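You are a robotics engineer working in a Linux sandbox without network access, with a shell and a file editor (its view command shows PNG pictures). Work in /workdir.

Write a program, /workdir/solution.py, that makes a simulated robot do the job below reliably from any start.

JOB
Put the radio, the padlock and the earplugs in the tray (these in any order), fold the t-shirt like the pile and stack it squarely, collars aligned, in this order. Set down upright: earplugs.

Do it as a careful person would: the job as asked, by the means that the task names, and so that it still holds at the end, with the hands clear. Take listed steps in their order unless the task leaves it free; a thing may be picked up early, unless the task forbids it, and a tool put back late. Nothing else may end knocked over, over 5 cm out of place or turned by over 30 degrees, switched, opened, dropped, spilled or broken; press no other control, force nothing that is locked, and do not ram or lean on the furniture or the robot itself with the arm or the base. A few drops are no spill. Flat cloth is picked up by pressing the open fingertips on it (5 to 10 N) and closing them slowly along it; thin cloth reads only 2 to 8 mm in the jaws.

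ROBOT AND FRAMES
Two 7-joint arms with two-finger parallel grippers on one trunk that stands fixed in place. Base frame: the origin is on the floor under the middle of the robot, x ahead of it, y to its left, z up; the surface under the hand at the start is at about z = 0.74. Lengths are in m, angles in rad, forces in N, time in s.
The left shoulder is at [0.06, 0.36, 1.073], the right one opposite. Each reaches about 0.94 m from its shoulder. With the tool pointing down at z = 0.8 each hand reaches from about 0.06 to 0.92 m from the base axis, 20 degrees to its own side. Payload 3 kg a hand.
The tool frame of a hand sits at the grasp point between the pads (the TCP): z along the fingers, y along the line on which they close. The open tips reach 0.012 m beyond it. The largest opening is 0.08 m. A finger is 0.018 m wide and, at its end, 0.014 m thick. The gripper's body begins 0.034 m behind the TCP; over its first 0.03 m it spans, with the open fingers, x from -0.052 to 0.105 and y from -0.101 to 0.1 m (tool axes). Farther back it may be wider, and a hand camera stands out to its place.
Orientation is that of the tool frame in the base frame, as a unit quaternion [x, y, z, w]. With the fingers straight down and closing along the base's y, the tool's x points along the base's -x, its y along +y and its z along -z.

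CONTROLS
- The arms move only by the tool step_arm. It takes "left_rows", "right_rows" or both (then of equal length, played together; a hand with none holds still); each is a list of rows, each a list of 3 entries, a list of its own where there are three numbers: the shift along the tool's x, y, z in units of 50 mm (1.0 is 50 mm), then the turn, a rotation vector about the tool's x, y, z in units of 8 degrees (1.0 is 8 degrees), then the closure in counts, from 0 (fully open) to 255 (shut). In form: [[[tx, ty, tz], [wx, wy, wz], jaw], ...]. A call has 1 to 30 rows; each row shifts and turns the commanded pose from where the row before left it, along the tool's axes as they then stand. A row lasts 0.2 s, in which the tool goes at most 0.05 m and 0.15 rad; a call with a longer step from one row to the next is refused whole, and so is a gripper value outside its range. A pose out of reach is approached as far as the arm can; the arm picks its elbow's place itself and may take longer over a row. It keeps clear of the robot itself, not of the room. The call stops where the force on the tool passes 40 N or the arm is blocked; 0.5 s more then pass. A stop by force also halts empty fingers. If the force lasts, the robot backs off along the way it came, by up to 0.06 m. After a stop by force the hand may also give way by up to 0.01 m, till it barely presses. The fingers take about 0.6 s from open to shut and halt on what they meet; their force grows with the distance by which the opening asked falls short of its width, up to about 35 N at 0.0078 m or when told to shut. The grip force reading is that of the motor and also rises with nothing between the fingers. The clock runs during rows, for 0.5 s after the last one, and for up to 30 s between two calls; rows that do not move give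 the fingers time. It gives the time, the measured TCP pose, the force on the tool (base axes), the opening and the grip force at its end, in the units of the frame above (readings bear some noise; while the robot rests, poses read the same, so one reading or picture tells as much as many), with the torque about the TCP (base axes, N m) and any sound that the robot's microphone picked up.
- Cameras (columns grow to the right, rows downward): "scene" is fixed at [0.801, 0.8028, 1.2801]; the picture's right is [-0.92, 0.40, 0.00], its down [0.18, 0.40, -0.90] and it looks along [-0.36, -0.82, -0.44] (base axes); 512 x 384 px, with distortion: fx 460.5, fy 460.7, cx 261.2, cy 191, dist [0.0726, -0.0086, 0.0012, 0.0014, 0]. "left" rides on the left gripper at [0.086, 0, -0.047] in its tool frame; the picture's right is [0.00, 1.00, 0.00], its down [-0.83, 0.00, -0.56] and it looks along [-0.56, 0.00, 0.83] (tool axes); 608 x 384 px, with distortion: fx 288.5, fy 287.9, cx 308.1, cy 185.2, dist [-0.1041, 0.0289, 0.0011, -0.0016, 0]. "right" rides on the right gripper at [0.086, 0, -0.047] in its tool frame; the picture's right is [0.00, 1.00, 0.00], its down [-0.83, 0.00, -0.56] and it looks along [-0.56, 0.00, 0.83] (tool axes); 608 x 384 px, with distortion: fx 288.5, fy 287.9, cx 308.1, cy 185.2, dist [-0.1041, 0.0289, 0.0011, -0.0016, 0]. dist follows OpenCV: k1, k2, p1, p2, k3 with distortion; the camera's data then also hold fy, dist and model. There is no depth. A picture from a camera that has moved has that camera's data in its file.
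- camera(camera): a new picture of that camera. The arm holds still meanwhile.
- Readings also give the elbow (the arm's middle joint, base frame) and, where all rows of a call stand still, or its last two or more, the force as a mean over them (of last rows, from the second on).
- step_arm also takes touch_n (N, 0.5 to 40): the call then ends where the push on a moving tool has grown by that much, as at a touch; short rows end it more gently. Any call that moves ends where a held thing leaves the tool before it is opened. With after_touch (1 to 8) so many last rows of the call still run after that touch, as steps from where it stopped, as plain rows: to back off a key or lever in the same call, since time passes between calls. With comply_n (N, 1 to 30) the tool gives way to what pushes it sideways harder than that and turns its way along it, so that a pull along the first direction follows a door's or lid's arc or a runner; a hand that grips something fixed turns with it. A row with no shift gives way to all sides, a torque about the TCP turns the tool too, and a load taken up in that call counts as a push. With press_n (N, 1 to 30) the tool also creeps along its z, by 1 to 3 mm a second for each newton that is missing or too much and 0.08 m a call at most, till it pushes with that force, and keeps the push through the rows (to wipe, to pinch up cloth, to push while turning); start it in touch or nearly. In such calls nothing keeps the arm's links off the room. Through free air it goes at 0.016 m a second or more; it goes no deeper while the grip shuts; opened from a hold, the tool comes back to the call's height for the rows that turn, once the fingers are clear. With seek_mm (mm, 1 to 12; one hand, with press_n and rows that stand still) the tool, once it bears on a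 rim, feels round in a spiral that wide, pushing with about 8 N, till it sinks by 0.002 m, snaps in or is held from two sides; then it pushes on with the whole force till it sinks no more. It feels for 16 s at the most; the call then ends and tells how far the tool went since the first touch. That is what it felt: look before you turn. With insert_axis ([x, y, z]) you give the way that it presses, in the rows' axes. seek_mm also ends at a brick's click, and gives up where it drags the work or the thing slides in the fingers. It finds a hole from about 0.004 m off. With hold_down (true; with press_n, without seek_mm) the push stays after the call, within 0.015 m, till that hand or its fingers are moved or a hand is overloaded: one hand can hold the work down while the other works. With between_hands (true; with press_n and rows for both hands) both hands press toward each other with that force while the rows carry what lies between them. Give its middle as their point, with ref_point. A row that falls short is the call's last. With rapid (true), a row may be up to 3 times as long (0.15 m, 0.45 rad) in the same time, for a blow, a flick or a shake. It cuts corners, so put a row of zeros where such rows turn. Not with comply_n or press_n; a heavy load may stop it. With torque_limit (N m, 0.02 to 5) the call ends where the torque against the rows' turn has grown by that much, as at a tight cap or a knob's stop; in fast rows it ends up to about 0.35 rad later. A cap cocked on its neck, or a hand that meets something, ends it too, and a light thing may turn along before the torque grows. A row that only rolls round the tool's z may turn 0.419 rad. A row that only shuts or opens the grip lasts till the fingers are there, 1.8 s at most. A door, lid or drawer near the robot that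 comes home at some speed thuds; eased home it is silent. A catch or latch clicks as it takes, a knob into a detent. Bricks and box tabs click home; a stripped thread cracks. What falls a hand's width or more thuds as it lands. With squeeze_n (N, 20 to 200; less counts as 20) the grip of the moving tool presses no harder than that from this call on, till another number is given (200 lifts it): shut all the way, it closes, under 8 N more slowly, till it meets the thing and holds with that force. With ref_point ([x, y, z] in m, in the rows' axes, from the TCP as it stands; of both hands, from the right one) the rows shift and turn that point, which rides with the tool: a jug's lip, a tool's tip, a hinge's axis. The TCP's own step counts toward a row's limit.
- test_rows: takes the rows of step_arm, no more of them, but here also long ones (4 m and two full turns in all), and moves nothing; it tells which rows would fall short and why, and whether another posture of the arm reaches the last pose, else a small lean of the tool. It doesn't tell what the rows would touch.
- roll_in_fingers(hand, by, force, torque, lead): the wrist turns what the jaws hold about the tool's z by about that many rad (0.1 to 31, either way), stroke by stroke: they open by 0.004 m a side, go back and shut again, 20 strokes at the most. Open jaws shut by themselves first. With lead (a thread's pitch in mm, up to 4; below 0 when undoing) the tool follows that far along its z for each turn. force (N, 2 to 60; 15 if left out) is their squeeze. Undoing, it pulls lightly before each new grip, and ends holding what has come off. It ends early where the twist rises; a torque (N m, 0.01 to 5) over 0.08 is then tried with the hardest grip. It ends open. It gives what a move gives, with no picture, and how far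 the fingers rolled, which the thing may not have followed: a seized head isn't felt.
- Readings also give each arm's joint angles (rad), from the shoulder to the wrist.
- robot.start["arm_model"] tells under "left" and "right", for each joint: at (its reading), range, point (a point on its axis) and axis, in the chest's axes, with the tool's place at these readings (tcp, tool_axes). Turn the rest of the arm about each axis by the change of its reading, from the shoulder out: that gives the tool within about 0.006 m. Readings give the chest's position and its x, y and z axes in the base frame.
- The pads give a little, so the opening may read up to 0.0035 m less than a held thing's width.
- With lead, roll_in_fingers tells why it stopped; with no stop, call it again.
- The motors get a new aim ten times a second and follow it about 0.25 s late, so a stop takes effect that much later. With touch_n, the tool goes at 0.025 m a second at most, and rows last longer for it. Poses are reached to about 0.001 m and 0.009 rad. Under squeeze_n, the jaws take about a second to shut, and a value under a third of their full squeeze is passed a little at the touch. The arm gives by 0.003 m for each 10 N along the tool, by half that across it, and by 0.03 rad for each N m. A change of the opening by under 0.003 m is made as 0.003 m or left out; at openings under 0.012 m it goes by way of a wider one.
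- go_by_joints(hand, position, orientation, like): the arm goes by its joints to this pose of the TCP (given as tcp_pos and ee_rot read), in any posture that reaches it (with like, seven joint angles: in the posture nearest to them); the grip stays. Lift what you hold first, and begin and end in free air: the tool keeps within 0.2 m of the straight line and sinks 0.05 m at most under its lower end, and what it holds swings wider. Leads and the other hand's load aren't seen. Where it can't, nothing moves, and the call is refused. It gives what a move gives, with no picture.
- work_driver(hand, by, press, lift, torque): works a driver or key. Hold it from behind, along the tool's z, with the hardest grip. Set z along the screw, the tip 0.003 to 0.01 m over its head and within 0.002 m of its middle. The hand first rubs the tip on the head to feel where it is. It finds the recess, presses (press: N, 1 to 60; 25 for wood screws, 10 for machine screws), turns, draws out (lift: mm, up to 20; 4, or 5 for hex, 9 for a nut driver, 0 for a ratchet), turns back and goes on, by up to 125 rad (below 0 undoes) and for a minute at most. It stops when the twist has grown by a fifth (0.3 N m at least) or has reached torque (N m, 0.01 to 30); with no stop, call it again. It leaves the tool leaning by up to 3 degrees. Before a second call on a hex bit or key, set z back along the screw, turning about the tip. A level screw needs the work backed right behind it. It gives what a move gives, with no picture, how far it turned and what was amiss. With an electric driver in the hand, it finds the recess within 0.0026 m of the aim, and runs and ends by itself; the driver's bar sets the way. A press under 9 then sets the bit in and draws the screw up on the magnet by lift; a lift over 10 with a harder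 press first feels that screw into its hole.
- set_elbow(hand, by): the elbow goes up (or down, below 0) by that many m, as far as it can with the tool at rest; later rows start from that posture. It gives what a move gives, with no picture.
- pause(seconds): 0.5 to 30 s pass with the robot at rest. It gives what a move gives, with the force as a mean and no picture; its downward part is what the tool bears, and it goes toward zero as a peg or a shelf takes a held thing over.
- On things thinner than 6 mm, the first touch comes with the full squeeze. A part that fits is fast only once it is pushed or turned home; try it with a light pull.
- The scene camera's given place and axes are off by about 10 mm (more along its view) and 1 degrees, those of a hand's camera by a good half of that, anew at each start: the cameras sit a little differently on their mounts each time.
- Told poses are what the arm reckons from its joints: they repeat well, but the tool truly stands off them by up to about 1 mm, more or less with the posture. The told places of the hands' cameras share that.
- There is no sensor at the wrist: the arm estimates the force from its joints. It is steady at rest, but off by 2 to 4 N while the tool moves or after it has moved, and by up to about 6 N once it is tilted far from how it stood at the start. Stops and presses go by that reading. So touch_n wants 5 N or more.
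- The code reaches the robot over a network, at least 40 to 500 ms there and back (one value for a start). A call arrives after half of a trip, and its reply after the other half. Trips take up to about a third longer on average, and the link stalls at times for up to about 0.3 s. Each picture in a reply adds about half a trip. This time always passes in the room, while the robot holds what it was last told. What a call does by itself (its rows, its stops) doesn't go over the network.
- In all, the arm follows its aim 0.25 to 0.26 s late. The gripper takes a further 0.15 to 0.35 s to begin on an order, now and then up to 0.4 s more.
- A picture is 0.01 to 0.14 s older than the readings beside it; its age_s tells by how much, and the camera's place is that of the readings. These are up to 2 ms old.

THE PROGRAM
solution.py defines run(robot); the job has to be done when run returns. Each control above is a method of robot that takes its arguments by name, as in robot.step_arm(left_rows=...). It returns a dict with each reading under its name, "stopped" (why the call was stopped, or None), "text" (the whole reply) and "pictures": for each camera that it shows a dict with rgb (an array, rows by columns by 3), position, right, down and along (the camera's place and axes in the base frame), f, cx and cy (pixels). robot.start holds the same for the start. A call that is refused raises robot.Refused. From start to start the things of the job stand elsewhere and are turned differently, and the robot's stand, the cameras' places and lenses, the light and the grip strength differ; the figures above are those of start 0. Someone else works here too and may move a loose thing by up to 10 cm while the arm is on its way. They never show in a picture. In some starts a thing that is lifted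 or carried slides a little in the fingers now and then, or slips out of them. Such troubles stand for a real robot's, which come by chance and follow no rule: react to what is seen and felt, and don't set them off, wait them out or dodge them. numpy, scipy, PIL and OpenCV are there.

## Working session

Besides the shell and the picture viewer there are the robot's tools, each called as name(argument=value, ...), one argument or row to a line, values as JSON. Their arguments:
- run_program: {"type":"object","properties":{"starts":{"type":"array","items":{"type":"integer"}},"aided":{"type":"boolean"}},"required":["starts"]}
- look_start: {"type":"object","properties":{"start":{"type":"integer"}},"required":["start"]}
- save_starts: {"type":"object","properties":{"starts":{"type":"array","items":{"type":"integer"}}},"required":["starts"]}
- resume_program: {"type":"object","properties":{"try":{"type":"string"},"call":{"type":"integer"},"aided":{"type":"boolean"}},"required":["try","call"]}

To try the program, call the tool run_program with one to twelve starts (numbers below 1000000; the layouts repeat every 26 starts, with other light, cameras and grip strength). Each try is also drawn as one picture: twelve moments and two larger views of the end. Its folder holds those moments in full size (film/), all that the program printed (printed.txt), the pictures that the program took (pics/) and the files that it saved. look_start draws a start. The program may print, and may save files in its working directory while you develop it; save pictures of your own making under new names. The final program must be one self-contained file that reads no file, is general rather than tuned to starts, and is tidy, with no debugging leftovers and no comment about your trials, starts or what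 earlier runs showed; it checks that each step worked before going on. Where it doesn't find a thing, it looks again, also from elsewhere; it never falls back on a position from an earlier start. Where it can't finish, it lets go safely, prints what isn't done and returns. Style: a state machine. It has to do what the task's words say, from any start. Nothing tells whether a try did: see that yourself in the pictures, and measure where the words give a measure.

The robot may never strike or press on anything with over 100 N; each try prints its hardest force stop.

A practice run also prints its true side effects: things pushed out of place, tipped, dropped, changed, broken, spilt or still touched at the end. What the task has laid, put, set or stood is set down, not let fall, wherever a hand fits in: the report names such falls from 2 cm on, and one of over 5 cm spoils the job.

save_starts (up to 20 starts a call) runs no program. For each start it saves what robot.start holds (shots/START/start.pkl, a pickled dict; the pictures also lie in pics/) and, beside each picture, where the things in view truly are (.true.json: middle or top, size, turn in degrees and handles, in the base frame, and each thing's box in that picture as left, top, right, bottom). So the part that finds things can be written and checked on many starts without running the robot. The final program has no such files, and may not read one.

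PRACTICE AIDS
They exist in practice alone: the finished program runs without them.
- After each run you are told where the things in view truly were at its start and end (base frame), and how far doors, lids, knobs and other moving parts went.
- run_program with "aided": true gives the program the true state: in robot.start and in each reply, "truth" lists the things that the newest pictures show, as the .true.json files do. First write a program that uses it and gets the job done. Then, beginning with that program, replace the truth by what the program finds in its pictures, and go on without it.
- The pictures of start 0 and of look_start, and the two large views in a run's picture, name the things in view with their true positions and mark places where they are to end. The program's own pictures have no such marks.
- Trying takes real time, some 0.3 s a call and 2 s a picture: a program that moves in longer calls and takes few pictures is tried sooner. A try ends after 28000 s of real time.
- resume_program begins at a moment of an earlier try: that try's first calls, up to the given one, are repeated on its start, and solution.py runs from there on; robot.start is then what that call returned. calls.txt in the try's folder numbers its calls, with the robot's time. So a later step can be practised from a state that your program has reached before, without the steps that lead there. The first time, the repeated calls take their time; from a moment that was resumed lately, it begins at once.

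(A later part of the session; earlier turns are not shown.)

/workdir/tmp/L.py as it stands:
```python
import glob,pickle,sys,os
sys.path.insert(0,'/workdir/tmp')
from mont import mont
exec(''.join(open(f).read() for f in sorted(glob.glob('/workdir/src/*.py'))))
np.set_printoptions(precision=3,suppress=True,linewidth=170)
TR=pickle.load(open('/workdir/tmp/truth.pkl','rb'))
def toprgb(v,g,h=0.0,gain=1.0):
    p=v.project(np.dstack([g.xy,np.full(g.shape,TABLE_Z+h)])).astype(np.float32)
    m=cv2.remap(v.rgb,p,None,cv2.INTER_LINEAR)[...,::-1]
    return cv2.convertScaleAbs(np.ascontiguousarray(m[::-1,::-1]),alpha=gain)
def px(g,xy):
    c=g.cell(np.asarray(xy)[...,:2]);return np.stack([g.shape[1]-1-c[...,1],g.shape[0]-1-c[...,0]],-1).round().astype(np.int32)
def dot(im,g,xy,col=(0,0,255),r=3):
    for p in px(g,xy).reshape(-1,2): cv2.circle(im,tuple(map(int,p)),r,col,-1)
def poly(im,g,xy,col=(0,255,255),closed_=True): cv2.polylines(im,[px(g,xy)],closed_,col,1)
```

```bash
cd /workdir && cat src/j_job.py src/z_run.py; cat tmp/W.py; grep -E "look|STATE" runs/042_start19/log.txt | tail -30
```

```text
# ---------------------------------------------------------------- the state machine

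class Job:
    """Each state does one step, checks it and returns the state that comes next."""

    LIMITS = {"survey": 3, "choose_item": 40, "pick_item": 36, "place_item": 30, "aim_item": 10, "check_item": 36,
              "read_shirt": 120, "tow_tip": 6, "take_tip": 10, "hoist": 14, "take_second": 14, "take_pair": 12, "open_out": 20,
              "shake_out": 14, "fold_side": 30, "shift_shirt": 24, "line_up": 36, "slide_packet": 14, "pull_pile": 8,
              "push_pile": 8, "stack": 6, "check_stack": 8, "return_pile": 16}
    OPENING = ("hoist", "take_second", "take_pair", "open_out", "shake_out")

    def __init__(self, robot):
        self.body = Body(robot)
        self.shoulders = {h: arm.shoulder for h, arm in self.body.arms.items()}
        self.cloth = ClothMoves(self.body)
        self.table = self.tray = self.pile = self.heap = self.way = None
        self.shirt = self.tow = self.tail = self.sheet = self.packet = self.home = self.goal = None
        self.folds, self.shakes, self.margin = 0, 0, 0.02
        self.items, self.stowed, self.given_up = {}, set(), set()
        self.visits, self.troubles = Counter(), Counter()
        self.laid_out = self.stacked = self.ending = False

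    def run(self, state="survey"):
        while state != "finish":
            state = self.step(state)
        self.finish()

    def step(self, state):
        self.visits[state] += 1
        if self.visits[state] > self.LIMITS.get(state, 4):
            return self.give_up()
        try:
            return getattr(self, state)()
        except (Trouble, self.body.robot.Refused) as trouble:
            return self.recover(state, trouble)

    def recover(self, state, trouble):
        print(f"{state}: {trouble}")
        if state in self.OPENING and any(self.cloth.holds(h) and self.body.pose(h)[2] > TABLE_Z + 0.1 for h in HANDS):
            return "hoist"
        if state in ("fold_half", "stack"):
            self.cloth.put_back()
        self.let_go()
        if state in ("survey", "check_stack", "return_pile"):
            return state
        if state == "read_shirt":
            self.troubles["t-shirt"] += 1
            return state if self.troubles["t-shirt"] < 5 else self.give_up()
        if state.endswith("_item") and self.way:
            self.troubles[self.way.kind.name] += 1
            if self.troubles[self.way.kind.name] > 6:
                self.given_up.add(self.way.kind.name)
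            return "choose_item" if state == "check_item" else "check_item"
        return "read_shirt"

    def give_up(self):
        """End the job, after pushing the pile back if that has been moved."""
        ended, self.ending = self.ending, True
        if self.visits["hoist"] > self.LIMITS["hoist"]:
            self.cloth.put_back()
        self.let_go()
        return "return_pile" if self.home and not ended else "finish"

    def let_go(self):
        """Set down whatever the hands hold, open them and lift them clear."""
        for hand in HANDS:
            if self.body.jaws[hand] == 255 and self.body.gap(hand) > 0.001:
                self.body.move({hand: [raised(self.body.pose(hand), 0.013)]}, touch_n=6, lean=False)
                self.body.grip({hand: self.body.gap(hand) + 0.02}, rows=3)
        for hand in HANDS:
            here = self.body.pose(hand)
            if here[2] < TABLE_Z + 0.14:
                self.body.move({hand: [raised(here, 0.15)]}, speed=0.12)

    def finish(self):
        self.let_go()
        missing = [f"the {kind.name} not in the tray" for kind in ITEMS if kind.name not in self.stowed]
        missing += [] if self.stacked else ["the t-shirt not folded and stacked"]
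        print("Not done: " + ", ".join(missing) if missing else "Done.")

    # ------------------------------------------------------------ looking

    def go(self, hand, goals, twist=0.0):
        """Bring the empty hand through free air to the first of these poses it can get to; tell whether it did."""
        body, solids = self.body, [s for s in (self.tray, self.pile, self.heap) if s is not None]
        here = body.pose(hand)
        for goal in goals:
            joints = body.posture(hand, goal, twist, solids)
            if joints is None:
                continue
            if here[2] < TABLE_Z + 0.16:
                body.travel({hand: [raised(here, 0.17)]})
            if np.linalg.norm(goal - here) < 0.15 and np.abs(joints - body.joints(hand)).max() < 0.3:
                body.travel({hand: [goal]})
                return True
            for inward in (0.0, 0.1, 0.1):
                here = body.pose(hand)
                if inward and body.walls:
                    normal = min(body.walls, key=lambda w: here[:2] @ w[0] - w[1])[0]
                    body.travel({hand: [here + np.r_[inward * normal, 0, 0, 0, 0]]})
                if body.swing_room(hand, joints, solids) > 0.008:
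                    body.swing(hand, goal, joints)
                    return True
        return False

    def park(self, hand, far=False):
        """Draw the hand back to its own side, and farther out if need be."""
        here, home = self.body.pose(hand), self.shoulders[hand][:2]
        spots = [home + (ahead, SIDE[hand] * out) for ahead, out in ((0.3, 0.27), (0.36, 0.04), (0.36, -0.04), (0.3, -0.14))]
        spots = spots if far else spots[1:]
        if np.linalg.norm(here[:2] - spots[0]) > 0.1 or here[2] < TABLE_Z + 0.19:
            self.go(hand, [pose(spot, 0.34, np.clip(here[3], -1.5, 1.5)) for spot in spots])

    def overlook(self, xy, height=0.3, hands=None):
        """A picture from above a place, by a hand that can get there; None if neither can."""
        for hand in hands or sorted(HANDS, key=lambda h: np.linalg.norm(self.shoulders[h][:2] - xy)):
            bearing = angle_of(xy - self.shoulders[hand][:2])
            yaws = [self.body.pose(hand)[3]] + [bearing - SIDE[hand] * k * 0.8 for k in range(4)]
            goals = [aimed(xy, height, yaw, pitch) for pitch in (-0.35, -0.15, 0.05, 0.25) for yaw in yaws]
            goals = [g for g in goals if self.body.arms[hand].fits(g[:3], g, self.body.walls)]
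            if goals:
                self.make_way(hand, xy)
                if self.go(hand, goals):
                    return self.body.look(hand)
        return None

    def make_way(self, hand, *places):
        """Park the other hand if it is near where this one is going."""
        line = np.concatenate([np.linspace(self.body.pose(hand)[:2], xy, 10) for xy in places])
        if np.linalg.norm(line - self.body.pose(OTHER[hand])[:2], axis=1).min() < 0.4:
            self.park(OTHER[hand], far=(SIDE[OTHER[hand]] * line[:, 1]).max() > 0.2)

    def survey(self):
        """Find the table and its walls, calibrate the hand cameras, and find all things of the job."""
        body, start = self.body, self.body.robot.start
        first = self.visits["survey"] == 1
        views = [body.view(start["pictures"][h], h) for h in HANDS] if first else [body.look(h) for h in HANDS]
        ahead = 0.42 + 0.06 * (self.visits["survey"] - 1)
        vantages = (("left", (ahead, 0.16), 0.58, 0.0, -0.25), ("right", (ahead, -0.25), 0.58, 0.0, -0.25),
                    ("left", (ahead + 0.16, 0.25), 0.4, -1.3, -0.15), ("left", (ahead + 0.08, 0.3), 0.42, 1.2, -0.15),
                    ("left", (ahead, 0.44), 0.42, 0.0, -0.1), ("right", (ahead + 0.12, -0.2), 0.4, 1.3, -0.15),
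                    ("right", (ahead + 0.08, -0.2), 0.42, -0.7, -0.15))
        for number, (hand, xy, height, yaw, pitch) in enumerate(vantages):
            if self.go(hand, [pose(np.add(xy, shift), height, yaw, pitch) for shift in ((0, 0), (-0.06, 0.1))]):
                views.append(body.look(hand))
            if number < 2:
                body.walls = Table(views, self.shoulders.values()).walls
        for view in views:
            view.mount(np.zeros(6))
        body.mounts = calibrate(views, Grid((0.2, -0.8), (1.2, 0.9), 0.003))
        for view in views:
            view.mount(body.mounts[view.hand])
        self.table = Table(views, self.shoulders.values())
        body.walls = self.table.walls
        self.tray, self.pile = find_tray(views), find_pile(views)
        if self.tray is None or self.pile is None:
            raise Trouble("the tray or the pile is not in view")
        self.heap = find_heap(views, self.table, self.pile)
        self.items = {kind.name: kind.find(views, self.table) for kind in ITEMS}
        return "choose_item"

    # ------------------------------------------------------------ things into the tray

    def solids(self, but=None):
        others = [k.whole(self.items[k.name]) for k in ITEMS if k is not but and self.items[k.name] is not None]
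        return [s for s in (self.tray, self.pile, self.heap) if s is not None] + others

    def contents(self, but):
        return [k.whole(self.items[k.name]) for k in ITEMS if k is not but and k.name in self.stowed]

    def search(self, kind):
        """Look for a thing from above where it was last seen, then along the whole table."""
        last = self.items[kind.name]
        middle = self.table.across(self.tray.centre)
        places = [] if last is None else [last.centre]
        for xy in places + [self.table.place(0.22, middle + across) for across in (0.05, 0.35, 0.65)]:
            view = self.overlook(xy, 0.36)
            box = view and kind.find([view], self.table)
            if box is not None:
                return kind.find([view], self.table, box.centre) or box
        return None

    def aim(self, way, state):
        """Choose the transfer's place in the tray."""
        slots = tray_slots(self.body, way, self.tray, self.contents(way.kind), self.table)
        return workable(self.body, way, state, slots, TRAY_FLOOR, self.solids(way.kind))

    def transfers(self, kind):
        """Transfers into the tray, then those to a spot where the other hand can take over."""
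        box, solids = self.items[kind.name], self.solids(kind)
        hands = sorted(HANDS, key=lambda h: np.linalg.norm(self.shoulders[h][:2] - self.tray.centre))
        for hand in hands:
            if np.linalg.norm(self.shoulders[hand][:2] - self.tray.centre) < 0.9:
                yield from (way for way, state in grasps(self.body, hand, kind, box, solids) if self.aim(way, state))
        for way, state in grasps(self.body, hands[1], kind, box, solids):
            if workable(self.body, way, state, handover_spots(way, self.table, solids, self.shoulders), 0.0, solids):
                yield way

    def plan(self, kind):
        """The handiest transfer; after repeated trouble with a thing, a different one."""
        skipped = 3 * max(0, self.troubles[kind.name] - 1)
        return next(itertools.islice(self.transfers(kind), skipped, None), None) or next(self.transfers(kind), None)

    def choose_item(self):
        todo = [kind for kind in ITEMS if kind.name not in self.stowed | self.given_up]
        for kind in todo:
            if self.items[kind.name] is None:
                self.items[kind.name] = self.search(kind)
            self.way = self.items[kind.name] and self.plan(kind)
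            if self.way:
                return "pick_item"
        self.given_up.update(kind.name for kind in todo)
        return "read_shirt"

    def pick_item(self):
        body, way = self.body, self.way
        hand, kind = way.hand, way.kind
        self.make_way(hand, way.grasp[:2], way.goal.centre)
        if not self.go(hand, [way.above(way.ENTRY, body.walls)], way.twist):
            raise Trouble(f"no free way to the {kind.name}")
        body.travel({hand: [way.above(way.HOVER, body.walls)]}, opening=way.opening, lean=False)
        box = self.items[kind.name] = kind.find([body.look(hand)], self.table, way.box.centre)
        if box is None:
            self.items[kind.name] = way.box
            return "check_item"
        box.angle = way.box.angle + (wrap(box.angle - way.box.angle) if kind.tail else 0.0)
        if np.linalg.norm(box.centre - way.box.centre) > 0.012 or abs(box.angle - way.box.angle) > 0.15:
            return "choose_item"
        way.grasp[:4], way.box = way.holding(box)[:4], box
        body.travel({hand: way.descent()}, speed=0.15, lean=False)
        body.move({hand: [way.grasp]}, speed=0.05, touch_n=8, lean=False)
        if body.pose(hand)[2] > way.grasp[2] + 0.006:
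            raise Trouble(f"the fingers met something beside the {kind.name}")
        body.grip({hand: 0.0})
        if not self.holds(way):
            raise Trouble(f"the {kind.name} is not in the grip")
        return "place_item"

    def holds(self, way):
        return abs(self.body.gap(way.hand) - 2 * way.kind.half[1]) < 0.008

    def look_past(self, way):
        """A picture by the hand that holds the thing, with the thing itself left out."""
        view, here = self.body.look(way.hand), self.body.pose(way.hand)
        corners = rectangle(way.goal.centre, way.goal.angle, way.kind.half + 0.006)
        view.hide([at(c, here[2] - way.grasp[2] + h) for c in corners for h in (-0.004, way.kind.height + 0.004)])
        return view

    def place_item(self):
        body, way = self.body, self.way
        hand, kind = way.hand, way.kind
        for goal in way.carry(self.solids(kind)):
            if not (body.move({hand: [goal]}, speed=0.17, lean=False) and self.holds(way)):
                raise Trouble(f"the {kind.name} did not arrive")
        way.grasp, way.box = way.holding(way.goal), way.goal
        if way.floor and not tray_stands(self.look_past(way), self.tray):
            return "aim_item"
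        landing = way.landing()
        body.move({hand: [landing - (0, 0, 0.006, 0, 0, 0)]}, speed=0.05, touch_n=6, lean=False)
        if not self.holds(way):
            raise Trouble(f"the {kind.name} left the grip")
        if body.pose(hand)[2] > landing[2] + 0.008:
            return "aim_item"
        body.grip({hand: 2 * kind.half[1] + 0.012}, rows=3)
        self.items[kind.name] = way.goal
        body.travel({hand: [raised(landing, way.HOVER)]}, speed=0.15, lean=False)
        return "check_item"

    def aim_item(self):
        """With the thing in the hand, look at the tray from higher up and choose the place in it anew."""
        body, way = self.body, self.way
        body.move({way.hand: [raised(way.grasp, 0.22)]}, speed=0.15, lean=False)
        self.tray = find_tray([self.look_past(way)], self.tray) or self.tray
        if not self.aim(way, (body.pose(way.hand), body.joints(way.hand))):
            raise Trouble(f"no place in the tray for the {way.kind.name}")
        return "place_item"

    def check_item(self):
        """See where the thing last handled is now."""
        kind, hand = self.way.kind, self.way.hand
        view = self.body.look(hand)
        box = kind.find([view], self.table, self.body.pose(hand)[:2], floor=TRAY_FLOOR) or self.search(kind)
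        if box is None or self.items[kind.name] is not self.way.goal or self.way.goal.distance(box.centre) > -0.005:
            self.items[kind.name] = box
        if box is None:
            self.given_up.add(kind.name)
        elif self.tray.distance(self.items[kind.name].corners).max() < 0.0:
            self.stowed.add(kind.name)
        return "choose_item"


def run(robot):
    Job(robot).run()
from S import *
# W.py cols run:idx ... : measured top views of the packet, 1 cm ticks
ims=[]
for a in sys.argv[2:]:
    r,i=a.split(':'); x=shots(r)[int(i)]; t=x['truth']['blue t-shirt']; c=np.array(t['centre'][:2]); h=t['centre'][2]-TABLE_Z+0.004
    g=Grid.around(c,0.16-1e-6,0.32/480); im=toprgb(view(x),g,h)
    im=cv2.convertScaleAbs(im,alpha=170/max(40,np.median(im[160:-160,160:-160,0])))
    dot(im,g,np.array(t['own_corners']+[t['neck']]),(0,0,255),2); dot(im,g,np.array(t['corners']),(255,0,255),2)
    p=x['truth'].get('folded blue t-shirt')
    if p: poly(im,g,rectangle(np.array(p['centre'][:2]),math.radians(p['yaw']+90),(0.122,0.1075)))
    for k in range(0,480,15): cv2.line(im,(k,479),(k,470 if k%75 else 460),(0,0,0)); cv2.line(im,(0,k),(9 if k%75 else 19,k),(0,0,0))
    cv2.putText(im,a,(23,12),0,0.45,(0,0,0),1); ims.append(im[:480,:480])
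cols=int(sys.argv[1])
while len(ims)%cols: ims.append(np.zeros_like(ims[0]))
cv2.imwrite('tmp/a.png',np.vstack([np.hstack(ims[i:i+cols]) for i in range(0,len(ims),cols)]))
  #237 look left shot 4
STATE slide_packet after #237 cpu 5.4
STATE line_up after #244 cpu 5.8
  #248 look left shot 5
STATE pull_pile after #248 cpu 6.7
STATE line_up after #254 cpu 6.9
  #256 look left shot 6
STATE line_up after #256 cpu 7.7
  #258 look left shot 7
  #260 look left shot 8
STATE push_pile after #260 cpu 8.7
STATE line_up after #265 cpu 8.9
  #267 look left shot 9
  #269 look left shot 10
STATE slide_packet after #269 cpu 9.6
STATE line_up after #275 cpu 9.8
  #279 look left shot 11
  #281 look left shot 12
STATE push_pile after #281 cpu 10.5
STATE line_up after #286 cpu 10.7
  #288 look left shot 13
  #290 look left shot 14
STATE stack after #290 cpu 11.4
STATE check_stack after #299 cpu 11.7
  #302 look left shot 15
STATE return_pile after #302 cpu 12.0
  #309 look left shot 16
STATE return_pile after #309 cpu 12.5
  #316 look left shot 17
STATE return_pile after #316 cpu 12.9
```

```bash
cd /workdir && export PYTHONPATH=$PYTHONPATH:tmp && python3 tmp/W.py 2 042_start19:14 042_start19:15 042_start19:16 042_start19:17 && sed -n '/STATE stack/,$p' runs/042_start19/log.txt | cut -c1-260
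```

```text
STATE stack after #290 cpu 11.4
  #291 [509.1|663] step n=5 {'rapid': True} l:[0.679 0.084 0.99 ] g79.4 F[ 2.  2. -0.] r:[ 0.681 -0.154  0.991] g80.0 F[-0. -0.  1.] 
  #292 [511.1|666] step n=3 {'rapid': True} l:[0.655 0.044 0.8  ] g47.4 F[ 1.  0. -2.] r:[ 0.655 -0.112  0.799] g47.0 F[ 0. -0.  0.] 
  #293 [512.1|671] step n=2  l:[0.656 0.043 0.763] g47.4 F[0. 2. 1.] r:[ 0.656 -0.112  0.764] g47.0 F[ 0. -1.  4.] 
  #294 [514.9|697] step n=11 {'press_n': 8} l:[0.68  0.043 0.762] g7.4 F[-0.  1.  8.] r:[ 0.68  -0.112  0.761] g6.7 F[-3.  0.  7.] 
  #295 [516.7|714] step n=6  l:[0.749 0.048 0.883] g7.0 F[ 2. -2. -1.] r:[ 0.749 -0.114  0.886] g6.7 F[-1. -0.  2.] 
  #296 [519.5|740] step n=10  l:[0.702 0.319 0.891] g7.0 F[ 3. -0. -2.] r:[0.725 0.16  0.89 ] g6.4 F[-2. -1.  1.] 
  #297 [522.8|771] step n=13  l:[0.475 0.286 0.811] g7.0 F[ 3. -0. -2.] r:[0.501 0.126 0.812] g6.4 F[0. 1. 1.] 
  #298 [524.0|783] step n=3  l:[0.475 0.286 0.815] g40.0 F[ 1. -0. -1.] r:[0.5   0.125 0.816] g39.4 F[-1.  0.  1.] 
  #299 [525.6|793] step n=5  l:[0.476 0.286 0.94 ] g40.0 F[ 0.  1. -1.] r:[0.501 0.125 0.94 ] g39.4 F[-0. -1.  0.] 
STATE check_stack after #299 cpu 11.7
  #300 [528.2|795] go_b n= {'hand': 'right'} l:[0.475 0.286 0.94 ] g40.0 F[ 2. -0. -1.] r:[ 0.42  -0.32   1.081] g39.4 F[0. 1. 1.] 
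  #301 [531.1|799] go_b n= {'hand': 'left'} l:[0.589 0.246 1.119] g40.0 F[ 2.  1. -2.] r:[ 0.42  -0.319  1.081] g39.4 F[ 1. -0.  1.] 
  #302 look left shot 15
   SHIRT -> return_pile [[0.686, 0.296, 0.051], [0.697, 0.204, 0.047], [0.579, 0.218, 0.051], [0.563, 0.275, 0.051], [0.685, 0.245, 0.047]] open 0.3 top 0.814 c [0.576, 0.224] PILE [([0.594, 0.224], -79.0), ([0.609, 0.234], -80.0)]
   area 0.0527 sheet (array([0.589, 0.011]), array([0.471, 0.352]), 0.02) packet (array([ 0.76 , -0.033]), array([0.231, 0.227]), np.float64(0.014)) pile (array([0.578, 0.225]), array([0.248, 0.228]), np.float64(0.166)) goal (array([0.594, 0.224]), array([0.24
STATE return_pile after #302 cpu 12.0
  #303 [533.6|803] step n=7 {'rapid': True} l:[0.465 0.099 0.831] g80.0 F[ 1.  0. -2.] 
  #304 [534.6|804] step n=2  l:[0.464 0.099 0.794] g80.0 F[-1.  1. -1.] 
  #305 [536.5|807] step n=1 {'touch_n': 8} l:[0.464 0.1   0.762] g80.0 F[ 2.  0. -1.] 
  #306 [540.6|867] step n=30  l:[0.609 0.26  0.762] g80.0 F[ 2.  2. -1.] stopped in row 18 (left hand): the force on the tool passed its limit 
  #307 [542.9|880] step n=5  l:[0.59  0.237 0.91 ] g80.0 F[ 0.  0. -2.] 
  #308 [544.7|882] go_b n= {'hand': 'left'} l:[0.72 0.38 1.12] g80.0 F[ 0.  0. -2.] r:[ 0.42  -0.319  1.081] g39.4 F[-2.  0. -2.] 
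  #309 look left shot 16
   SHIRT -> return_pile [[0.811, 0.406, 0.051], [0.809, 0.314, 0.047], [0.695, 0.343, 0.051], [0.686, 0.402, 0.051], [0.803, 0.356, 0.047]] open 0.3 top 0.816 c [0.692, 0.35] PILE [([0.708, 0.344], -86.0), ([0.713, 0.34], -90.0)]
   area 0.0527 sheet (array([0.589, 0.011]), array([0.471, 0.352]), 0.02) packet (array([ 0.76 , -0.033]), array([0.231, 0.227]), np.float64(0.014)) pile (array([0.704, 0.35 ]), array([0.235, 0.225]), np.float64(0.056)) goal (array([0.594, 0.224]), array([0.24
STATE return_pile after #309 cpu 12.5
  #310 [547.9|888] step n=7 {'rapid': True} l:[0.602 0.222 0.83 ] g80.0 F[ 1.  1. -2.] 
  #311 [548.9|889] step n=2  l:[0.602 0.222 0.796] g80.0 F[ 1.  1. -1.] 
  #312 [550.9|891] step n=1 {'touch_n': 8} l:[0.601 0.222 0.761] g80.0 F[ 2.  1. -0.] 
  #313 [555.1|942] step n=18  l:[0.758 0.412 0.768] g79.7 F[-2. -3.  9.] 
  #314 [556.7|951] step n=5  l:[0.738 0.389 0.904] g80.0 F[ 2.  0. -2.] 
  #315 [559.9|954] go_b n= {'hand': 'left'} l:[0.739 0.498 1.12 ] g80.0 F[ 1.  2. -2.] r:[ 0.42  -0.32   1.081] g39.4 F[ 0. -1.  1.] 
  #316 look left shot 17
   SHIRT -> return_pile [[0.945, 0.577, 0.051], [0.944, 0.485, 0.047], [0.829, 0.513, 0.051], [0.821, 0.573, 0.051], [0.938, 0.527, 0.047]] open 0.3 top 0.816 c [0.827, 0.521] PILE [([0.842, 0.509], -85.0), ([0.846, 0.5], -90.0)]
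   area 0.0527 sheet (array([0.589, 0.011]), array([0.471, 0.352]), 0.02) packet (array([ 0.76 , -0.033]), array([0.231, 0.227]), np.float64(0.014)) pile (array([0.829, 0.519]), array([0.228, 0.224]), np.float64(0.052)) goal (array([0.594, 0.224]), array([0.24
STATE return_pile after #316 cpu 12.9
   SHIRT -> finish [[0.945, 0.577, 0.051], [0.944, 0.485, 0.047], [0.829, 0.513, 0.051], [0.821, 0.573, 0.051], [0.938, 0.527, 0.047]] open 0.3 top 0.816 c [0.827, 0.521] PILE [([0.842, 0.509], -85.0), ([0.846, 0.5], -90.0)]
   area 0.0527 sheet (array([0.589, 0.011]), array([0.471, 0.352]), 0.02) packet (array([ 0.76 , -0.033]), array([0.231, 0.227]), np.float64(0.014)) pile (array([0.829, 0.519]), array([0.228, 0.224]), np.float64(0.052)) goal (array([0.594, 0.224]), array([0.24
```

View /workdir/tmp/a.png

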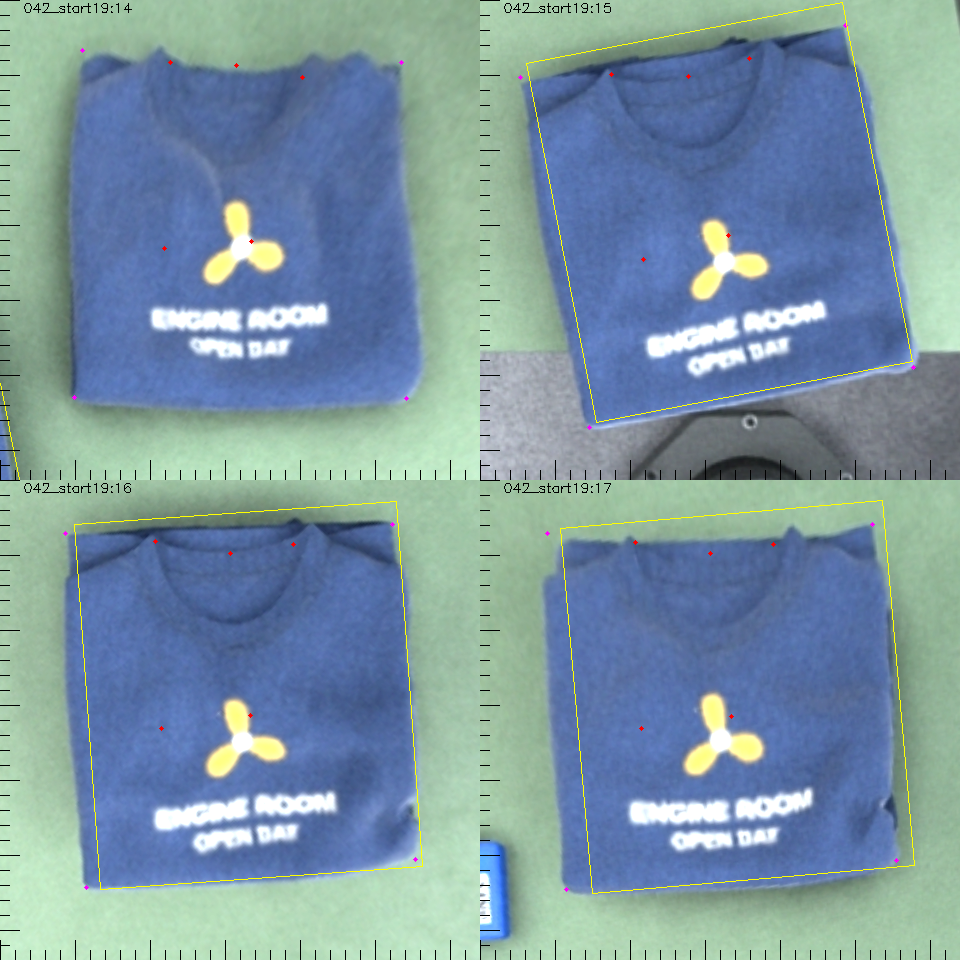

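```bash
cd /workdir && export PYTHONPATH=$PYTHONPATH:tmp && grep -E "^STATE|TROUBLE|look" runs/040_start2/log.txt | sed -n '/fold_half/,$p' | cut -c1-140; cat tmp/V.py; cat tmp/S.py; ls runs/042_start19; cat runs/042_start19/printed.txt
```

```text
STATE fold_half after #157 cpu 24.2
STATE line_up after #169 cpu 24.7
  #172 look left shot 41
  #174 look left shot 42
TROUBLE line_up the folded t-shirt has lost its shape line 1917
STATE read_shirt after #174 cpu 25.5
  #176 look left shot 43
  #177 look right shot 44
STATE shift_shirt after #177 cpu 26.0
STATE read_shirt after #183 cpu 26.2
  #185 look left shot 45
  #186 look right shot 46
STATE shift_shirt after #186 cpu 26.7
STATE read_shirt after #192 cpu 27.1
  #194 look left shot 47
  #195 look right shot 48
STATE take_tip after #195 cpu 27.6
STATE hoist after #199 cpu 27.9
STATE take_second after #202 cpu 28.1
  #204 look left shot 49
STATE open_out after #207 cpu 28.5
STATE read_shirt after #210 cpu 28.8
  #213 look left shot 50
  #214 look right shot 51
STATE take_pair after #214 cpu 29.3
STATE open_out after #221 cpu 29.6
STATE read_shirt after #224 cpu 29.9
  #227 look left shot 52
  #228 look right shot 53
STATE take_pair after #228 cpu 30.5
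STATE open_out after #231 cpu 30.9
from S import *
# V.py cols size run[:states] ... : top views of each look of the shirt (two views merged)
cols,size=int(sys.argv[1]),int(sys.argv[2]); ims=[]
for a in sys.argv[3:]:
    r,*f=a.split(':'); S=[x for x in shots(r) if x['hand']!='scene' and x['state'] in ('read_shirt','line_up','check_stack','stack','fold_side','fold_half')]
    groups=[]
    for x in S:
        if groups and x['n']==groups[-1][-1]['n']+1 and x['hand']!=groups[-1][-1]['hand']: groups[-1].append(x)
        else: groups.append([x])
    idx=range(len(groups))
    if f: idx=[i for p in f[0].split(',') for i in (list(idx)[slice(*[int(q) if q else None for q in p.split('..')])] if '..' in p else [list(idx)[int(p)]])]
    for i in idx:
        G=groups[i]; t=G[-1]['truth'].get('blue t-shirt'); c=np.array(t['centre'][:2])
        small=t['lies_open']<0.4; h=t["centre"][2]-TABLE_Z+(0.012 if small else 0)
        half=0.19 if small else 0.29
        g=Grid.around(c,half-1e-6,2*half/size)
        V=[view(x) for x in G]; im=toprgb(V[0],g,h)
        if len(V)>1:
            other=toprgb(V[1],g,h).astype(float); ok=[v.top(g,h).seen[::-1,::-1] for v in V]
            both=ok[0]&ok[1]
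            if both.sum()>100: other*=im[both].mean(0)/other[both].mean(0)
            use=(ok[1]&(~ok[0]|(g.xy[::-1,::-1,1]<c[1]-0.0)))
            im[use]=other.clip(0,255)[use]
        im=cv2.convertScaleAbs(im,alpha=150/max(40,np.median(im[size//3:-size//3,size//3:-size//3,0]))*1.15)
        dot(im,g,np.array(t['own_corners']+[t['neck']]),(0,0,255),2)
        p=G[-1]['truth'].get('folded blue t-shirt')
        if p and small: poly(im,g,rectangle(np.array(p['centre'][:2]),math.radians(p['yaw']+90),(0.122,0.1075)))
        cv2.putText(im,f"{r[4:]} {i} #{G[0]['n']} {G[0]['state']}",(3,12),0,0.45,(0,0,0),1); ims.append(im[:size,:size])
while len(ims)%cols: ims.append(np.zeros_like(ims[0]))
cv2.imwrite('tmp/a.png',np.vstack([np.hstack(ims[i:i+cols]) for i in range(0,len(ims),cols)]))
from L import *
import zlib
def shots(run):
    out=[]
    with open(f'/workdir/runs/{run}/shots.pkl','rb') as f:
        while True:
            try: out.append(pickle.load(f))
            except EOFError: break
    return out
def rgb(s): return cv2.imdecode(s['png'],cv2.IMREAD_COLOR)
def view(s):
    v=View(dict(s['pic'],rgb=rgb(s)),s['hand'],s['gap'])
    v.mount(s['mount']); v.clear=np.unpackbits(s['clear'])[:v.clear.size].reshape(v.clear.shape)>0
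    return v
def unplain(o):
    if isinstance(o, Counter): return o
    if isinstance(o, dict):
        if "__kind__" in o: return [k for k in ITEMS if k.name == o["__kind__"]][0]
        d = {k: unplain(v) for k, v in o.items() if k != "__class__"}
        if "__class__" in o:
            if o["__class__"] not in globals(): return None
            x = object.__new__(globals()[o["__class__"]]); x.__dict__.update(d); return x
        return d
    if isinstance(o, (list, tuple)): return type(o)(unplain(v) for v in o)
    return o
def job(run,n=None):
    fs=sorted(glob.glob(f'/workdir/runs/{run}/state_*.pkl'),key=lambda f:int(f.split('_')[-1][:-4]))
    f=fs[-1] if n is None else [x for x in fs if int(x.split('_')[-1][:-4])<=n][-1]
    return unplain(pickle.loads(zlib.decompress(open(f,'rb').read()))[1])
if __name__=='__main__':
    # S.py out cols scale run:idx,idx ...
    ims=[];labs=[]
    for a in sys.argv[4:]:
        r,i=a.split(':');S=shots(r)
        if i[0].isalpha(): i=','.join(str(k) for k,x in enumerate(S) if x['state'] in i.split(',') or x['state']+'/'+x['hand'][0] in i.split(',')) or '9999'
        idx=range(*[int(x) if x else len(S) for x in i.split('..')]) if '..' in i else map(int,i.split(','))
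        for k in idx:
            if k<len(S): ims.append(rgb(S[k])[...,::-1].copy());labs.append(f"{r[4:]} {k} #{S[k]['n']} {S[k]['state']} {S[k]['hand'][0]}")
    mont(ims,sys.argv[1],int(sys.argv[2]),float(sys.argv[3]),labs)
def marked(x,scale=1.0,gain=1.6):
    im=cv2.convertScaleAbs(rgb(x)[...,::-1].copy(),alpha=gain);im=cv2.resize(im,None,fx=scale,fy=scale,interpolation=cv2.INTER_CUBIC)
    if x['hand']!='scene':
        t=x['truth']['blue t-shirt'];v=view(x)
        for p,n in zip(v.project(np.array(t['own_corners']+[t['neck']]))*scale,('H1','H2','B','A','N')):
            cv2.circle(im,tuple(map(int,p)),3,(0,0,255),-1);cv2.putText(im,n,(int(p[0])+4,int(p[1])),0,0.5,(0,255,255),1)
    return im
calls.txt
film
film.png
log.txt
pics
printed.txt
shots.pkl
solution.py
state_197.pkl
state_214.pkl
state_217.pkl
state_223.pkl
state_225.pkl
state_231.pkl
state_233.pkl
state_237.pkl
state_244.pkl
state_248.pkl
state_254.pkl
state_256.pkl
state_260.pkl
state_265.pkl
state_269.pkl
state_275.pkl
state_281.pkl
state_286.pkl
state_290.pkl
state_299.pkl
state_302.pkl
state_309.pkl
state_316.pkl
Done.
```

```bash
cd /workdir && export PYTHONPATH=$PYTHONPATH:tmp && python3 tmp/V.py 4 400 040_start2:-8.. && grep -E "SHIRT|area" runs/040_start2/log.txt | tail -14 | cut -c1-250
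```

```text
   SHIRT -> fold_half [[0.367, -0.043, -0.02], [0.371, 0.007, 0.006], [0.707, 0.084, 0.027], [0.674, 0.001, 0.014], [0.811, 0.001, 0.002]] open 0.5 top 0.776 c [0.591, 0.006] PILE [([0.688, 0.446], -106.0), ([0.697, 0.445], -108.0)]
   area 0.0849 sheet (array([0.571, 0.   ]), array([0.487, 0.352]), 0.01) packet None pile (array([0.679, 0.444]), array([0.222, 0.198]), np.float64(-0.299)) goal -0.0 False
   SHIRT -> read_shirt [[0.374, -0.044, -0.067], [0.373, 0.005, -0.038], [0.379, 0.059, -0.013], [0.416, -0.043, 0.009], [0.366, -0.024, -0.086]] open 0.21 top 0.775 c [0.417, -0.004] PILE [([0.688, 0.446], -106.0), ([0.697, 0.445], -108.0)]
   area 0.0279 sheet (array([0.571, 0.   ]), array([0.487, 0.352]), 0.01) packet None pile (array([0.681, 0.447]), array([0.221, 0.199]), np.float64(-0.301)) goal -0.0 False
   SHIRT -> shift_shirt [[0.374, -0.044, -0.067], [0.373, 0.005, -0.038], [0.379, 0.059, -0.013], [0.416, -0.043, 0.009], [0.366, -0.024, -0.086]] open 0.21 top 0.775 c [0.417, -0.004] PILE [([0.688, 0.446], -106.0), ([0.697, 0.445], -108.0)]
   area 0.0283 sheet None packet None pile (array([0.681, 0.447]), array([0.221, 0.199]), np.float64(-0.301)) goal 0.07 False
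   SHIRT -> shift_shirt [[0.378, -0.043, 0.008], [0.407, 0.003, 0.013], [0.432, 0.058, 0.009], [0.485, -0.043, 0.009], [0.364, -0.026, -0.015]] open 0.27 top 0.776 c [0.476, -0.005] PILE [([0.688, 0.446], -106.0), ([0.697, 0.445], -108.0)]
   area 0.0434 sheet None packet None pile (array([0.681, 0.447]), array([0.221, 0.199]), np.float64(-0.301)) goal 0.07 False
   SHIRT -> take_tip [[0.448, -0.045, 0.013], [0.476, 0.002, 0.013], [0.5, 0.058, 0.009], [0.554, -0.043, 0.009], [0.42, -0.027, 0.002]] open 0.28 top 0.776 c [0.544, -0.005] PILE [([0.688, 0.446], -106.0), ([0.697, 0.445], -108.0)]
   area 0.0515 sheet None packet None pile (array([0.681, 0.447]), array([0.221, 0.199]), np.float64(-0.301)) goal 0.07 False
   SHIRT -> take_pair [[0.768, 0.254, 0.008], [0.471, 0.076, 0.011], [0.621, -0.284, 0.005], [0.491, -0.023, 0.004], [0.694, -0.221, 0.002]] open 0.56 top 0.778 c [0.654, -0.042] PILE [([0.688, 0.446], -106.0), ([0.697, 0.445], -108.0)]
   area 0.1003 sheet None packet None pile (array([0.681, 0.447]), array([0.221, 0.199]), np.float64(-0.301)) goal 0.07 False
   SHIRT -> take_pair [[0.479, 0.208, 0.002], [0.753, 0.25, 0.013], [0.669, -0.112, 0.01], [0.442, -0.188, 0.007], [0.722, -0.235, 0.002]] open 0.8 top 0.762 c [0.66, -0.025] PILE [([0.688, 0.446], -106.0), ([0.697, 0.445], -108.0)]
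   area 0.1478 sheet None packet None pile (array([0.681, 0.447]), array([0.221, 0.199]), np.float64(-0.301)) goal 0.07 False
```

View /workdir/tmp/a.png

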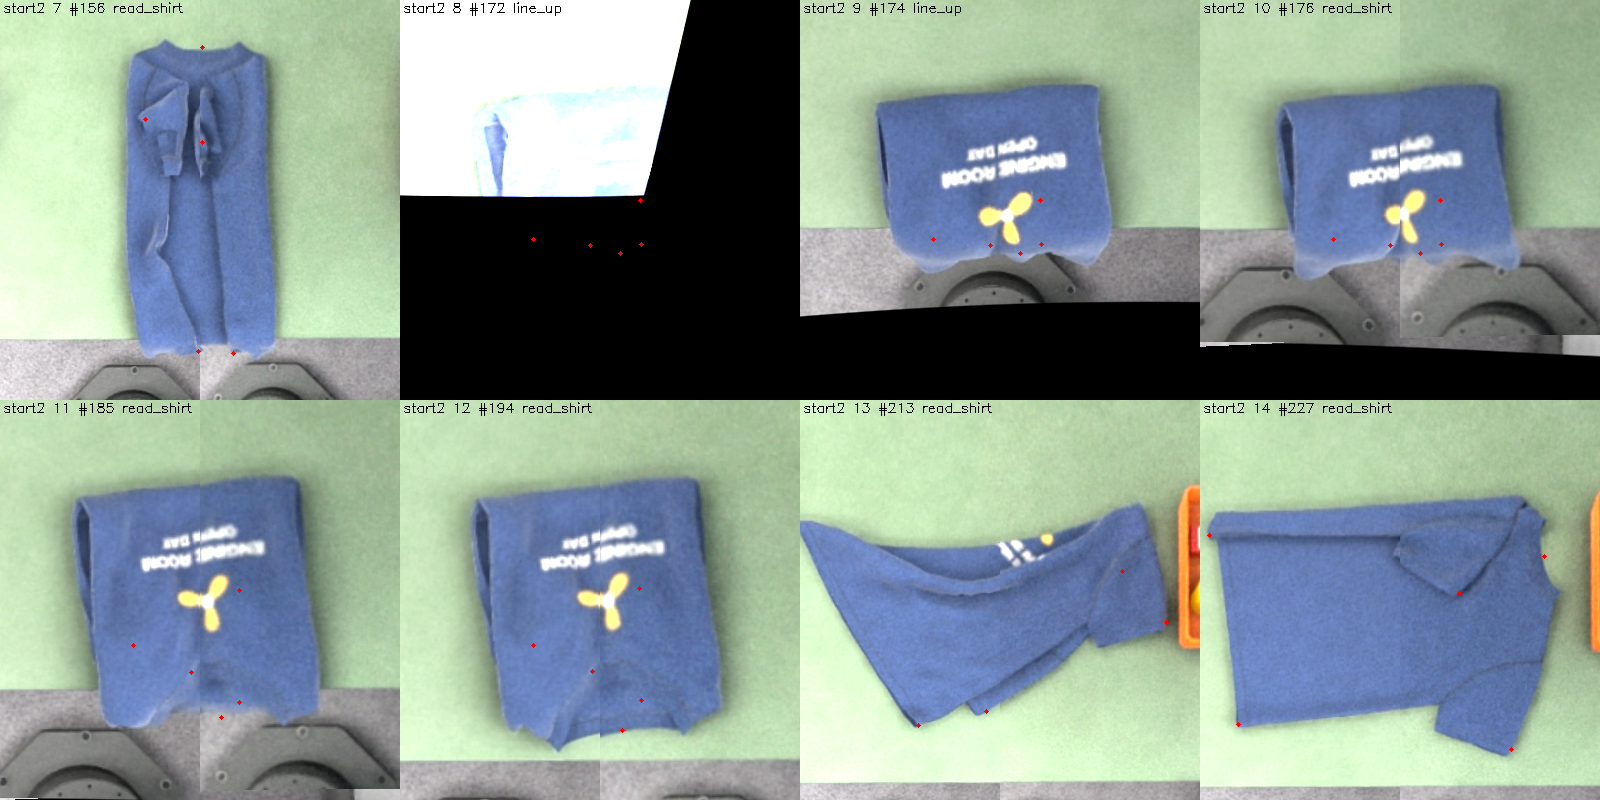

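```bash
cd /workdir && export PYTHONPATH=$PYTHONPATH:tmp && cat runs/040_start0/printed.txt; awk '/STATE survey/{f=1} /STATE read_shirt/{exit} f' runs/040_start0/log.txt | cut -c1-200 | sed -n '/STATE choose_item/,$p' | tail -90
```

```text
line_up: the t-shirt is not in view
read_shirt: the t-shirt is not in view
read_shirt: the t-shirt is not in view
read_shirt: the t-shirt is not in view
read_shirt: the t-shirt is not in view
read_shirt: the t-shirt is not in view
read_shirt: the t-shirt is not in view
read_shirt: the t-shirt is not in view
read_shirt: the t-shirt is not in view
read_shirt: the t-shirt is not in view
read_shirt: the t-shirt is not in view
read_shirt: the t-shirt is not in view
read_shirt: the t-shirt is not in view
read_shirt: the t-shirt is not in view
read_shirt: the t-shirt is not in view
read_shirt: the t-shirt is not in view
read_shirt: the t-shirt is not in view
read_shirt: the t-shirt is not in view
read_shirt: the t-shirt is not in view
read_shirt: the t-shirt is not in view
read_shirt: the t-shirt is not in view
read_shirt: the t-shirt is not in view
read_shirt: the t-shirt is not in view
read_shirt: the t-shirt is not in view
read_shirt: the t-shirt is not in view
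read_shirt: the t-shirt is not in view
read_shirt: the t-shirt is not in view
read_shirt: the t-shirt is not in view
read_shirt: the t-shirt is not in view
read_shirt: the t-shirt is not in view
read_shirt: the t-shirt is not in view
read_shirt: the t-shirt is not in view
read_shirt: the t-shirt is not in view
read_shirt: the t-shirt is not in view
read_shirt: the t-shirt is not in view
read_shirt: the t-shirt is not in view
read_shirt: the t-shirt is not in view
read_shirt: the t-shirt is not in view
read_shirt: the t-shirt is not in view
read_shirt: the t-shirt is not in view
read_shirt: the t-shirt is not in view
read_shirt: the t-shirt is not in view
read_shirt: the t-shirt is not in view
read_shirt: the t-shirt is not in view
read_shirt: the t-shirt is not in view
read_shirt: the t-shirt is not in view
read_shirt: the t-shirt is not in view
read_shirt: the t-shirt is not in view
read_shirt: the t-shirt is not in view
read_shirt: the t-shirt is not in view
read_shirt: the t-shirt is not in view
read_shirt: the t-shirt is not in view
read_shirt: the t-shirt is not in view
read_shirt: the t-shirt is not in view
read_shirt: the t-shirt is not in view
read_shirt: the t-shirt is not in view
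read_shirt: the t-shirt is not in view
read_shirt: the t-shirt is not in view
read_shirt: the t-shirt is not in view
read_shirt: the t-shirt is not in view
read_shirt: the t-shirt is not in view
read_shirt: the t-shirt is not in view
read_shirt: the t-shirt is not in view
read_shirt: the t-shirt is not in view
read_shirt: the t-shirt is not in view
read_shirt: the t-shirt is not in view
read_shirt: the t-shirt is not in view
read_shirt: the t-shirt is not in view
read_shirt: the t-shirt is not in view
read_shirt: the t-shirt is not in view
read_shirt: the t-shirt is not in view
read_shirt: the t-shirt is not in view
read_shirt: the t-shirt is not in view
read_shirt: the t-shirt is not in view
read_shirt: the t-shirt is not in view
read_shirt: the t-shirt is not in view
read_shirt: the t-shirt is not in view
read_shirt: the t-shirt is not in view
read_shirt: the t-shirt is not in view
read_shirt: the t-shirt is not in view
read_shirt: the t-shirt is not in view
read_shirt: the t-shirt is not in view
read_shirt: the t-shirt is not in view
read_shirt: the t-shirt is not in view
read_shirt: the t-shirt is not in view
read_shirt: the t-shirt is not in view
read_shirt: the t-shirt is not in view
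read_shirt: the t-shirt is not in view
read_shirt: the t-shirt is not in view
read_shirt: the t-shirt is not in view
read_shirt: the t-shirt is not in view
read_shirt: the t-shirt is not in view
read_shirt: the t-shirt is not in view
read_shirt: the t-shirt is not in view
read_shirt: the t-shirt is not in view
read_shirt: the t-shirt is not in view
read_shirt: the t-shirt is not in view
read_shirt: the t-shirt is not in view
read_shirt: the t-shirt is not in view
read_shirt: the t-shirt is not in view
read_shirt: the t-shirt is not in view
read_shirt: the t-shirt is not in view
read_shirt: the t-shirt is not in view
read_shirt: the t-shirt is not in view
read_shirt: the t-shirt is not in view
read_shirt: the t-shirt is not in view
read_shirt: the t-shirt is not in view
read_shirt: the t-shirt is not in view
read_shirt: the t-shirt is not in view
read_shirt: the t-shirt is not in view
read_shirt: the t-shirt is not in view
read_shirt: the t-shirt is not in view
read_shirt: the t-shirt is not in view
Not done: the t-shirt not folded and stacked
STATE choose_item after #14 cpu 10.6
STATE pick_item after #14 cpu 10.7
  #15 [35.9|65] go_b n= {'hand': 'right'} l:[0.42 0.44 1.16] g80.0 F[ 1. -0. -0.] r:[ 0.531 -0.387  0.92 ] g80.0 F[-0.  0.  2.] 
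  #16 [37.5|69] step n=2  r:[ 0.531 -0.387  0.86 ] g72.0 F[-0. -1.  2.] 
  #17 look right shot 9
  #18 [39.2|71] step n=3  r:[ 0.532 -0.396  0.791] g72.0 F[ 1. -0.  2.] 
  #19 [41.4|73] step n=4 {'touch_n': 8} r:[ 0.532 -0.396  0.756] g72.0 F[ 0. -0.  2.] 
  #20 [43.3|77] step n=1  r:[ 0.532 -0.396  0.757] g50.0 F[ 1. -0.  2.] 
STATE place_item after #20 cpu 10.8
  #21 [44.4|79] step n=2  r:[ 0.532 -0.395  0.806] g49.8 F[ 1. -1. -1.] 
  #22 [46.7|83] step n=8  r:[ 0.778 -0.43   0.806] g50.0 F[ 1.  1. -0.] 
  #23 look right shot 10
  #24 [50.0|90] step n=6 {'touch_n': 6} r:[ 0.778 -0.429  0.761] g50.0 F[ 1. -0. -0.] stopped in row 6 (right hand): the force on the tool changed by as muc
  #25 [51.5|92] step n=3  r:[ 0.778 -0.429  0.761] g61.9 F[1. 0. 1.] 
  #26 [53.0|93] step n=4  r:[ 0.777 -0.428  0.859] g61.9 F[-0. -0.  1.] 
STATE check_item after #26 cpu 10.9
  #27 look right shot 11
STATE choose_item after #27 cpu 11.1
STATE pick_item after #27 cpu 11.2
  #28 [54.7|97] step n=2  r:[ 0.778 -0.428  0.91 ] g61.9 F[1. 0. 0.] 
  #29 [57.3|99] go_b n= {'hand': 'right'} l:[0.42 0.44 1.16] g80.0 F[-0.  0. -1.] r:[ 0.52  -0.133  0.92 ] g61.9 F[ 0. -1.  1.] 
  #30 [58.5|101] step n=2  r:[ 0.521 -0.134  0.86 ] g58.9 F[-0. -1.  1.] 
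  #31 look right shot 12
  #32 [60.4|104] step n=3  r:[ 0.521 -0.136  0.782] g58.9 F[-1. -1.  0.] 
  #33 [62.2|106] step n=3 {'touch_n': 8} r:[ 0.521 -0.135  0.756] g58.9 F[ 0. -0.  2.] 
  #34 [64.0|108] step n=1  r:[ 0.521 -0.135  0.756] g37.6 F[-1.  0.  2.] 
STATE place_item after #34 cpu 11.3
  #35 [65.1|110] step n=2  r:[ 0.522 -0.136  0.807] g37.6 F[ 0. -0. -0.] 
  #36 [67.8|114] step n=10  r:[ 0.692 -0.422  0.806] g37.4 F[-0. -0.  1.] 
  #37 look right shot 13
  #38 [70.9|120] step n=6 {'touch_n': 6} r:[ 0.693 -0.424  0.765] g37.4 F[ 0. -1.  0.] stopped in row 6 (right hand): the force on the tool changed by as muc
  #39 [72.6|122] step n=3  r:[ 0.693 -0.424  0.765] g50.3 F[ 0. -1.  1.] 
  #40 [74.1|123] step n=4  r:[ 0.692 -0.423  0.86 ] g50.3 F[ 2. -0.  1.] 
STATE check_item after #40 cpu 11.4
  #41 look right shot 14
STATE choose_item after #41 cpu 11.6
STATE pick_item after #41 cpu 11.6
  #42 [76.3|127] go_b n= {'hand': 'left'} l:[0.36  0.631 1.08 ] g80.0 F[-0.  1. -0.] r:[ 0.693 -0.422  0.86 ] g50.3 F[ 0. -0.  1.] 
  #43 [77.5|129] step n=2  r:[ 0.693 -0.422  0.91 ] g50.3 F[-0.  1.  1.] 
  #44 [80.9|132] go_b n= {'hand': 'right'} l:[0.36 0.63 1.08] g80.0 F[ 0. -1. -1.] r:[0.525 0.299 0.92 ] g50.3 F[-0.  0.  2.] 
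  #45 [83.2|134] step n=2  r:[0.524 0.301 0.86 ] g66.3 F[ 0. -0.  1.] 
  #46 look right shot 15
  #47 [84.9|137] step n=3  r:[0.524 0.302 0.808] g66.3 F[0. 0. 2.] 
  #48 [87.2|139] step n=4 {'touch_n': 8} r:[0.523 0.302 0.768] g66.3 F[1. 0. 1.] 
  #49 [89.0|142] step n=1  r:[0.524 0.302 0.768] g41.0 F[ 1. -0.  4.] 
STATE place_item after #49 cpu 11.8
  #50 [90.3|145] step n=3  r:[0.522 0.301 0.868] g41.0 F[ 1. -1. -0.] 
  #51 [95.0|153] step n=20  r:[ 0.693 -0.337  0.868] g41.0 F[ 0. -1.  1.] 
  #52 look right shot 16
  #53 [100.4|162] step n=11 {'touch_n': 6} r:[ 0.693 -0.338  0.772] g41.0 F[-0. -0.  2.] stopped in row 11 (right hand): the force on the tool changed by as mu
  #54 [102.1|165] step n=3  r:[ 0.692 -0.338  0.772] g56.0 F[-1. -1.  2.] 
  #55 [103.4|166] step n=3  r:[ 0.694 -0.338  0.86 ] g56.0 F[-0. -1.  2.] 
STATE check_item after #55 cpu 11.9
  #56 look right shot 17
STATE choose_item after #56 cpu 12.0
```

```bash
cd /workdir && grep -c "not in the grip" runs/*/printed.txt | grep -v ":0"; ls runs | tail -50 | tr '\n' ' '
```

```text
runs/010_start1/printed.txt:1
runs/016_start0/printed.txt:4
runs/039_start19/printed.txt:1
runs/040_start2/printed.txt:1
015_start11 015_start19 015_start9 016_start0 016_start1 016_start10 016_start12 016_start5 016_start9 017_start1 018_start1 019_start1 020_start1 021_start1 022_start1 023_start1 024_start1 025_start1 026_start1 027_start1 028_start1 029_start1 030_start1 031_start1 032_start1 033_start1 034_start1 035_start1 036_start1 037_start1 038_start12 038_start19 038_start2 038_start3 038_start8 038_start9 039_start12 039_start19 039_start2 039_start21 039_start8 039_start9 040_start0 040_start12 040_start19 040_start2 040_start8 040_start9 041_start19 042_start19 
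```

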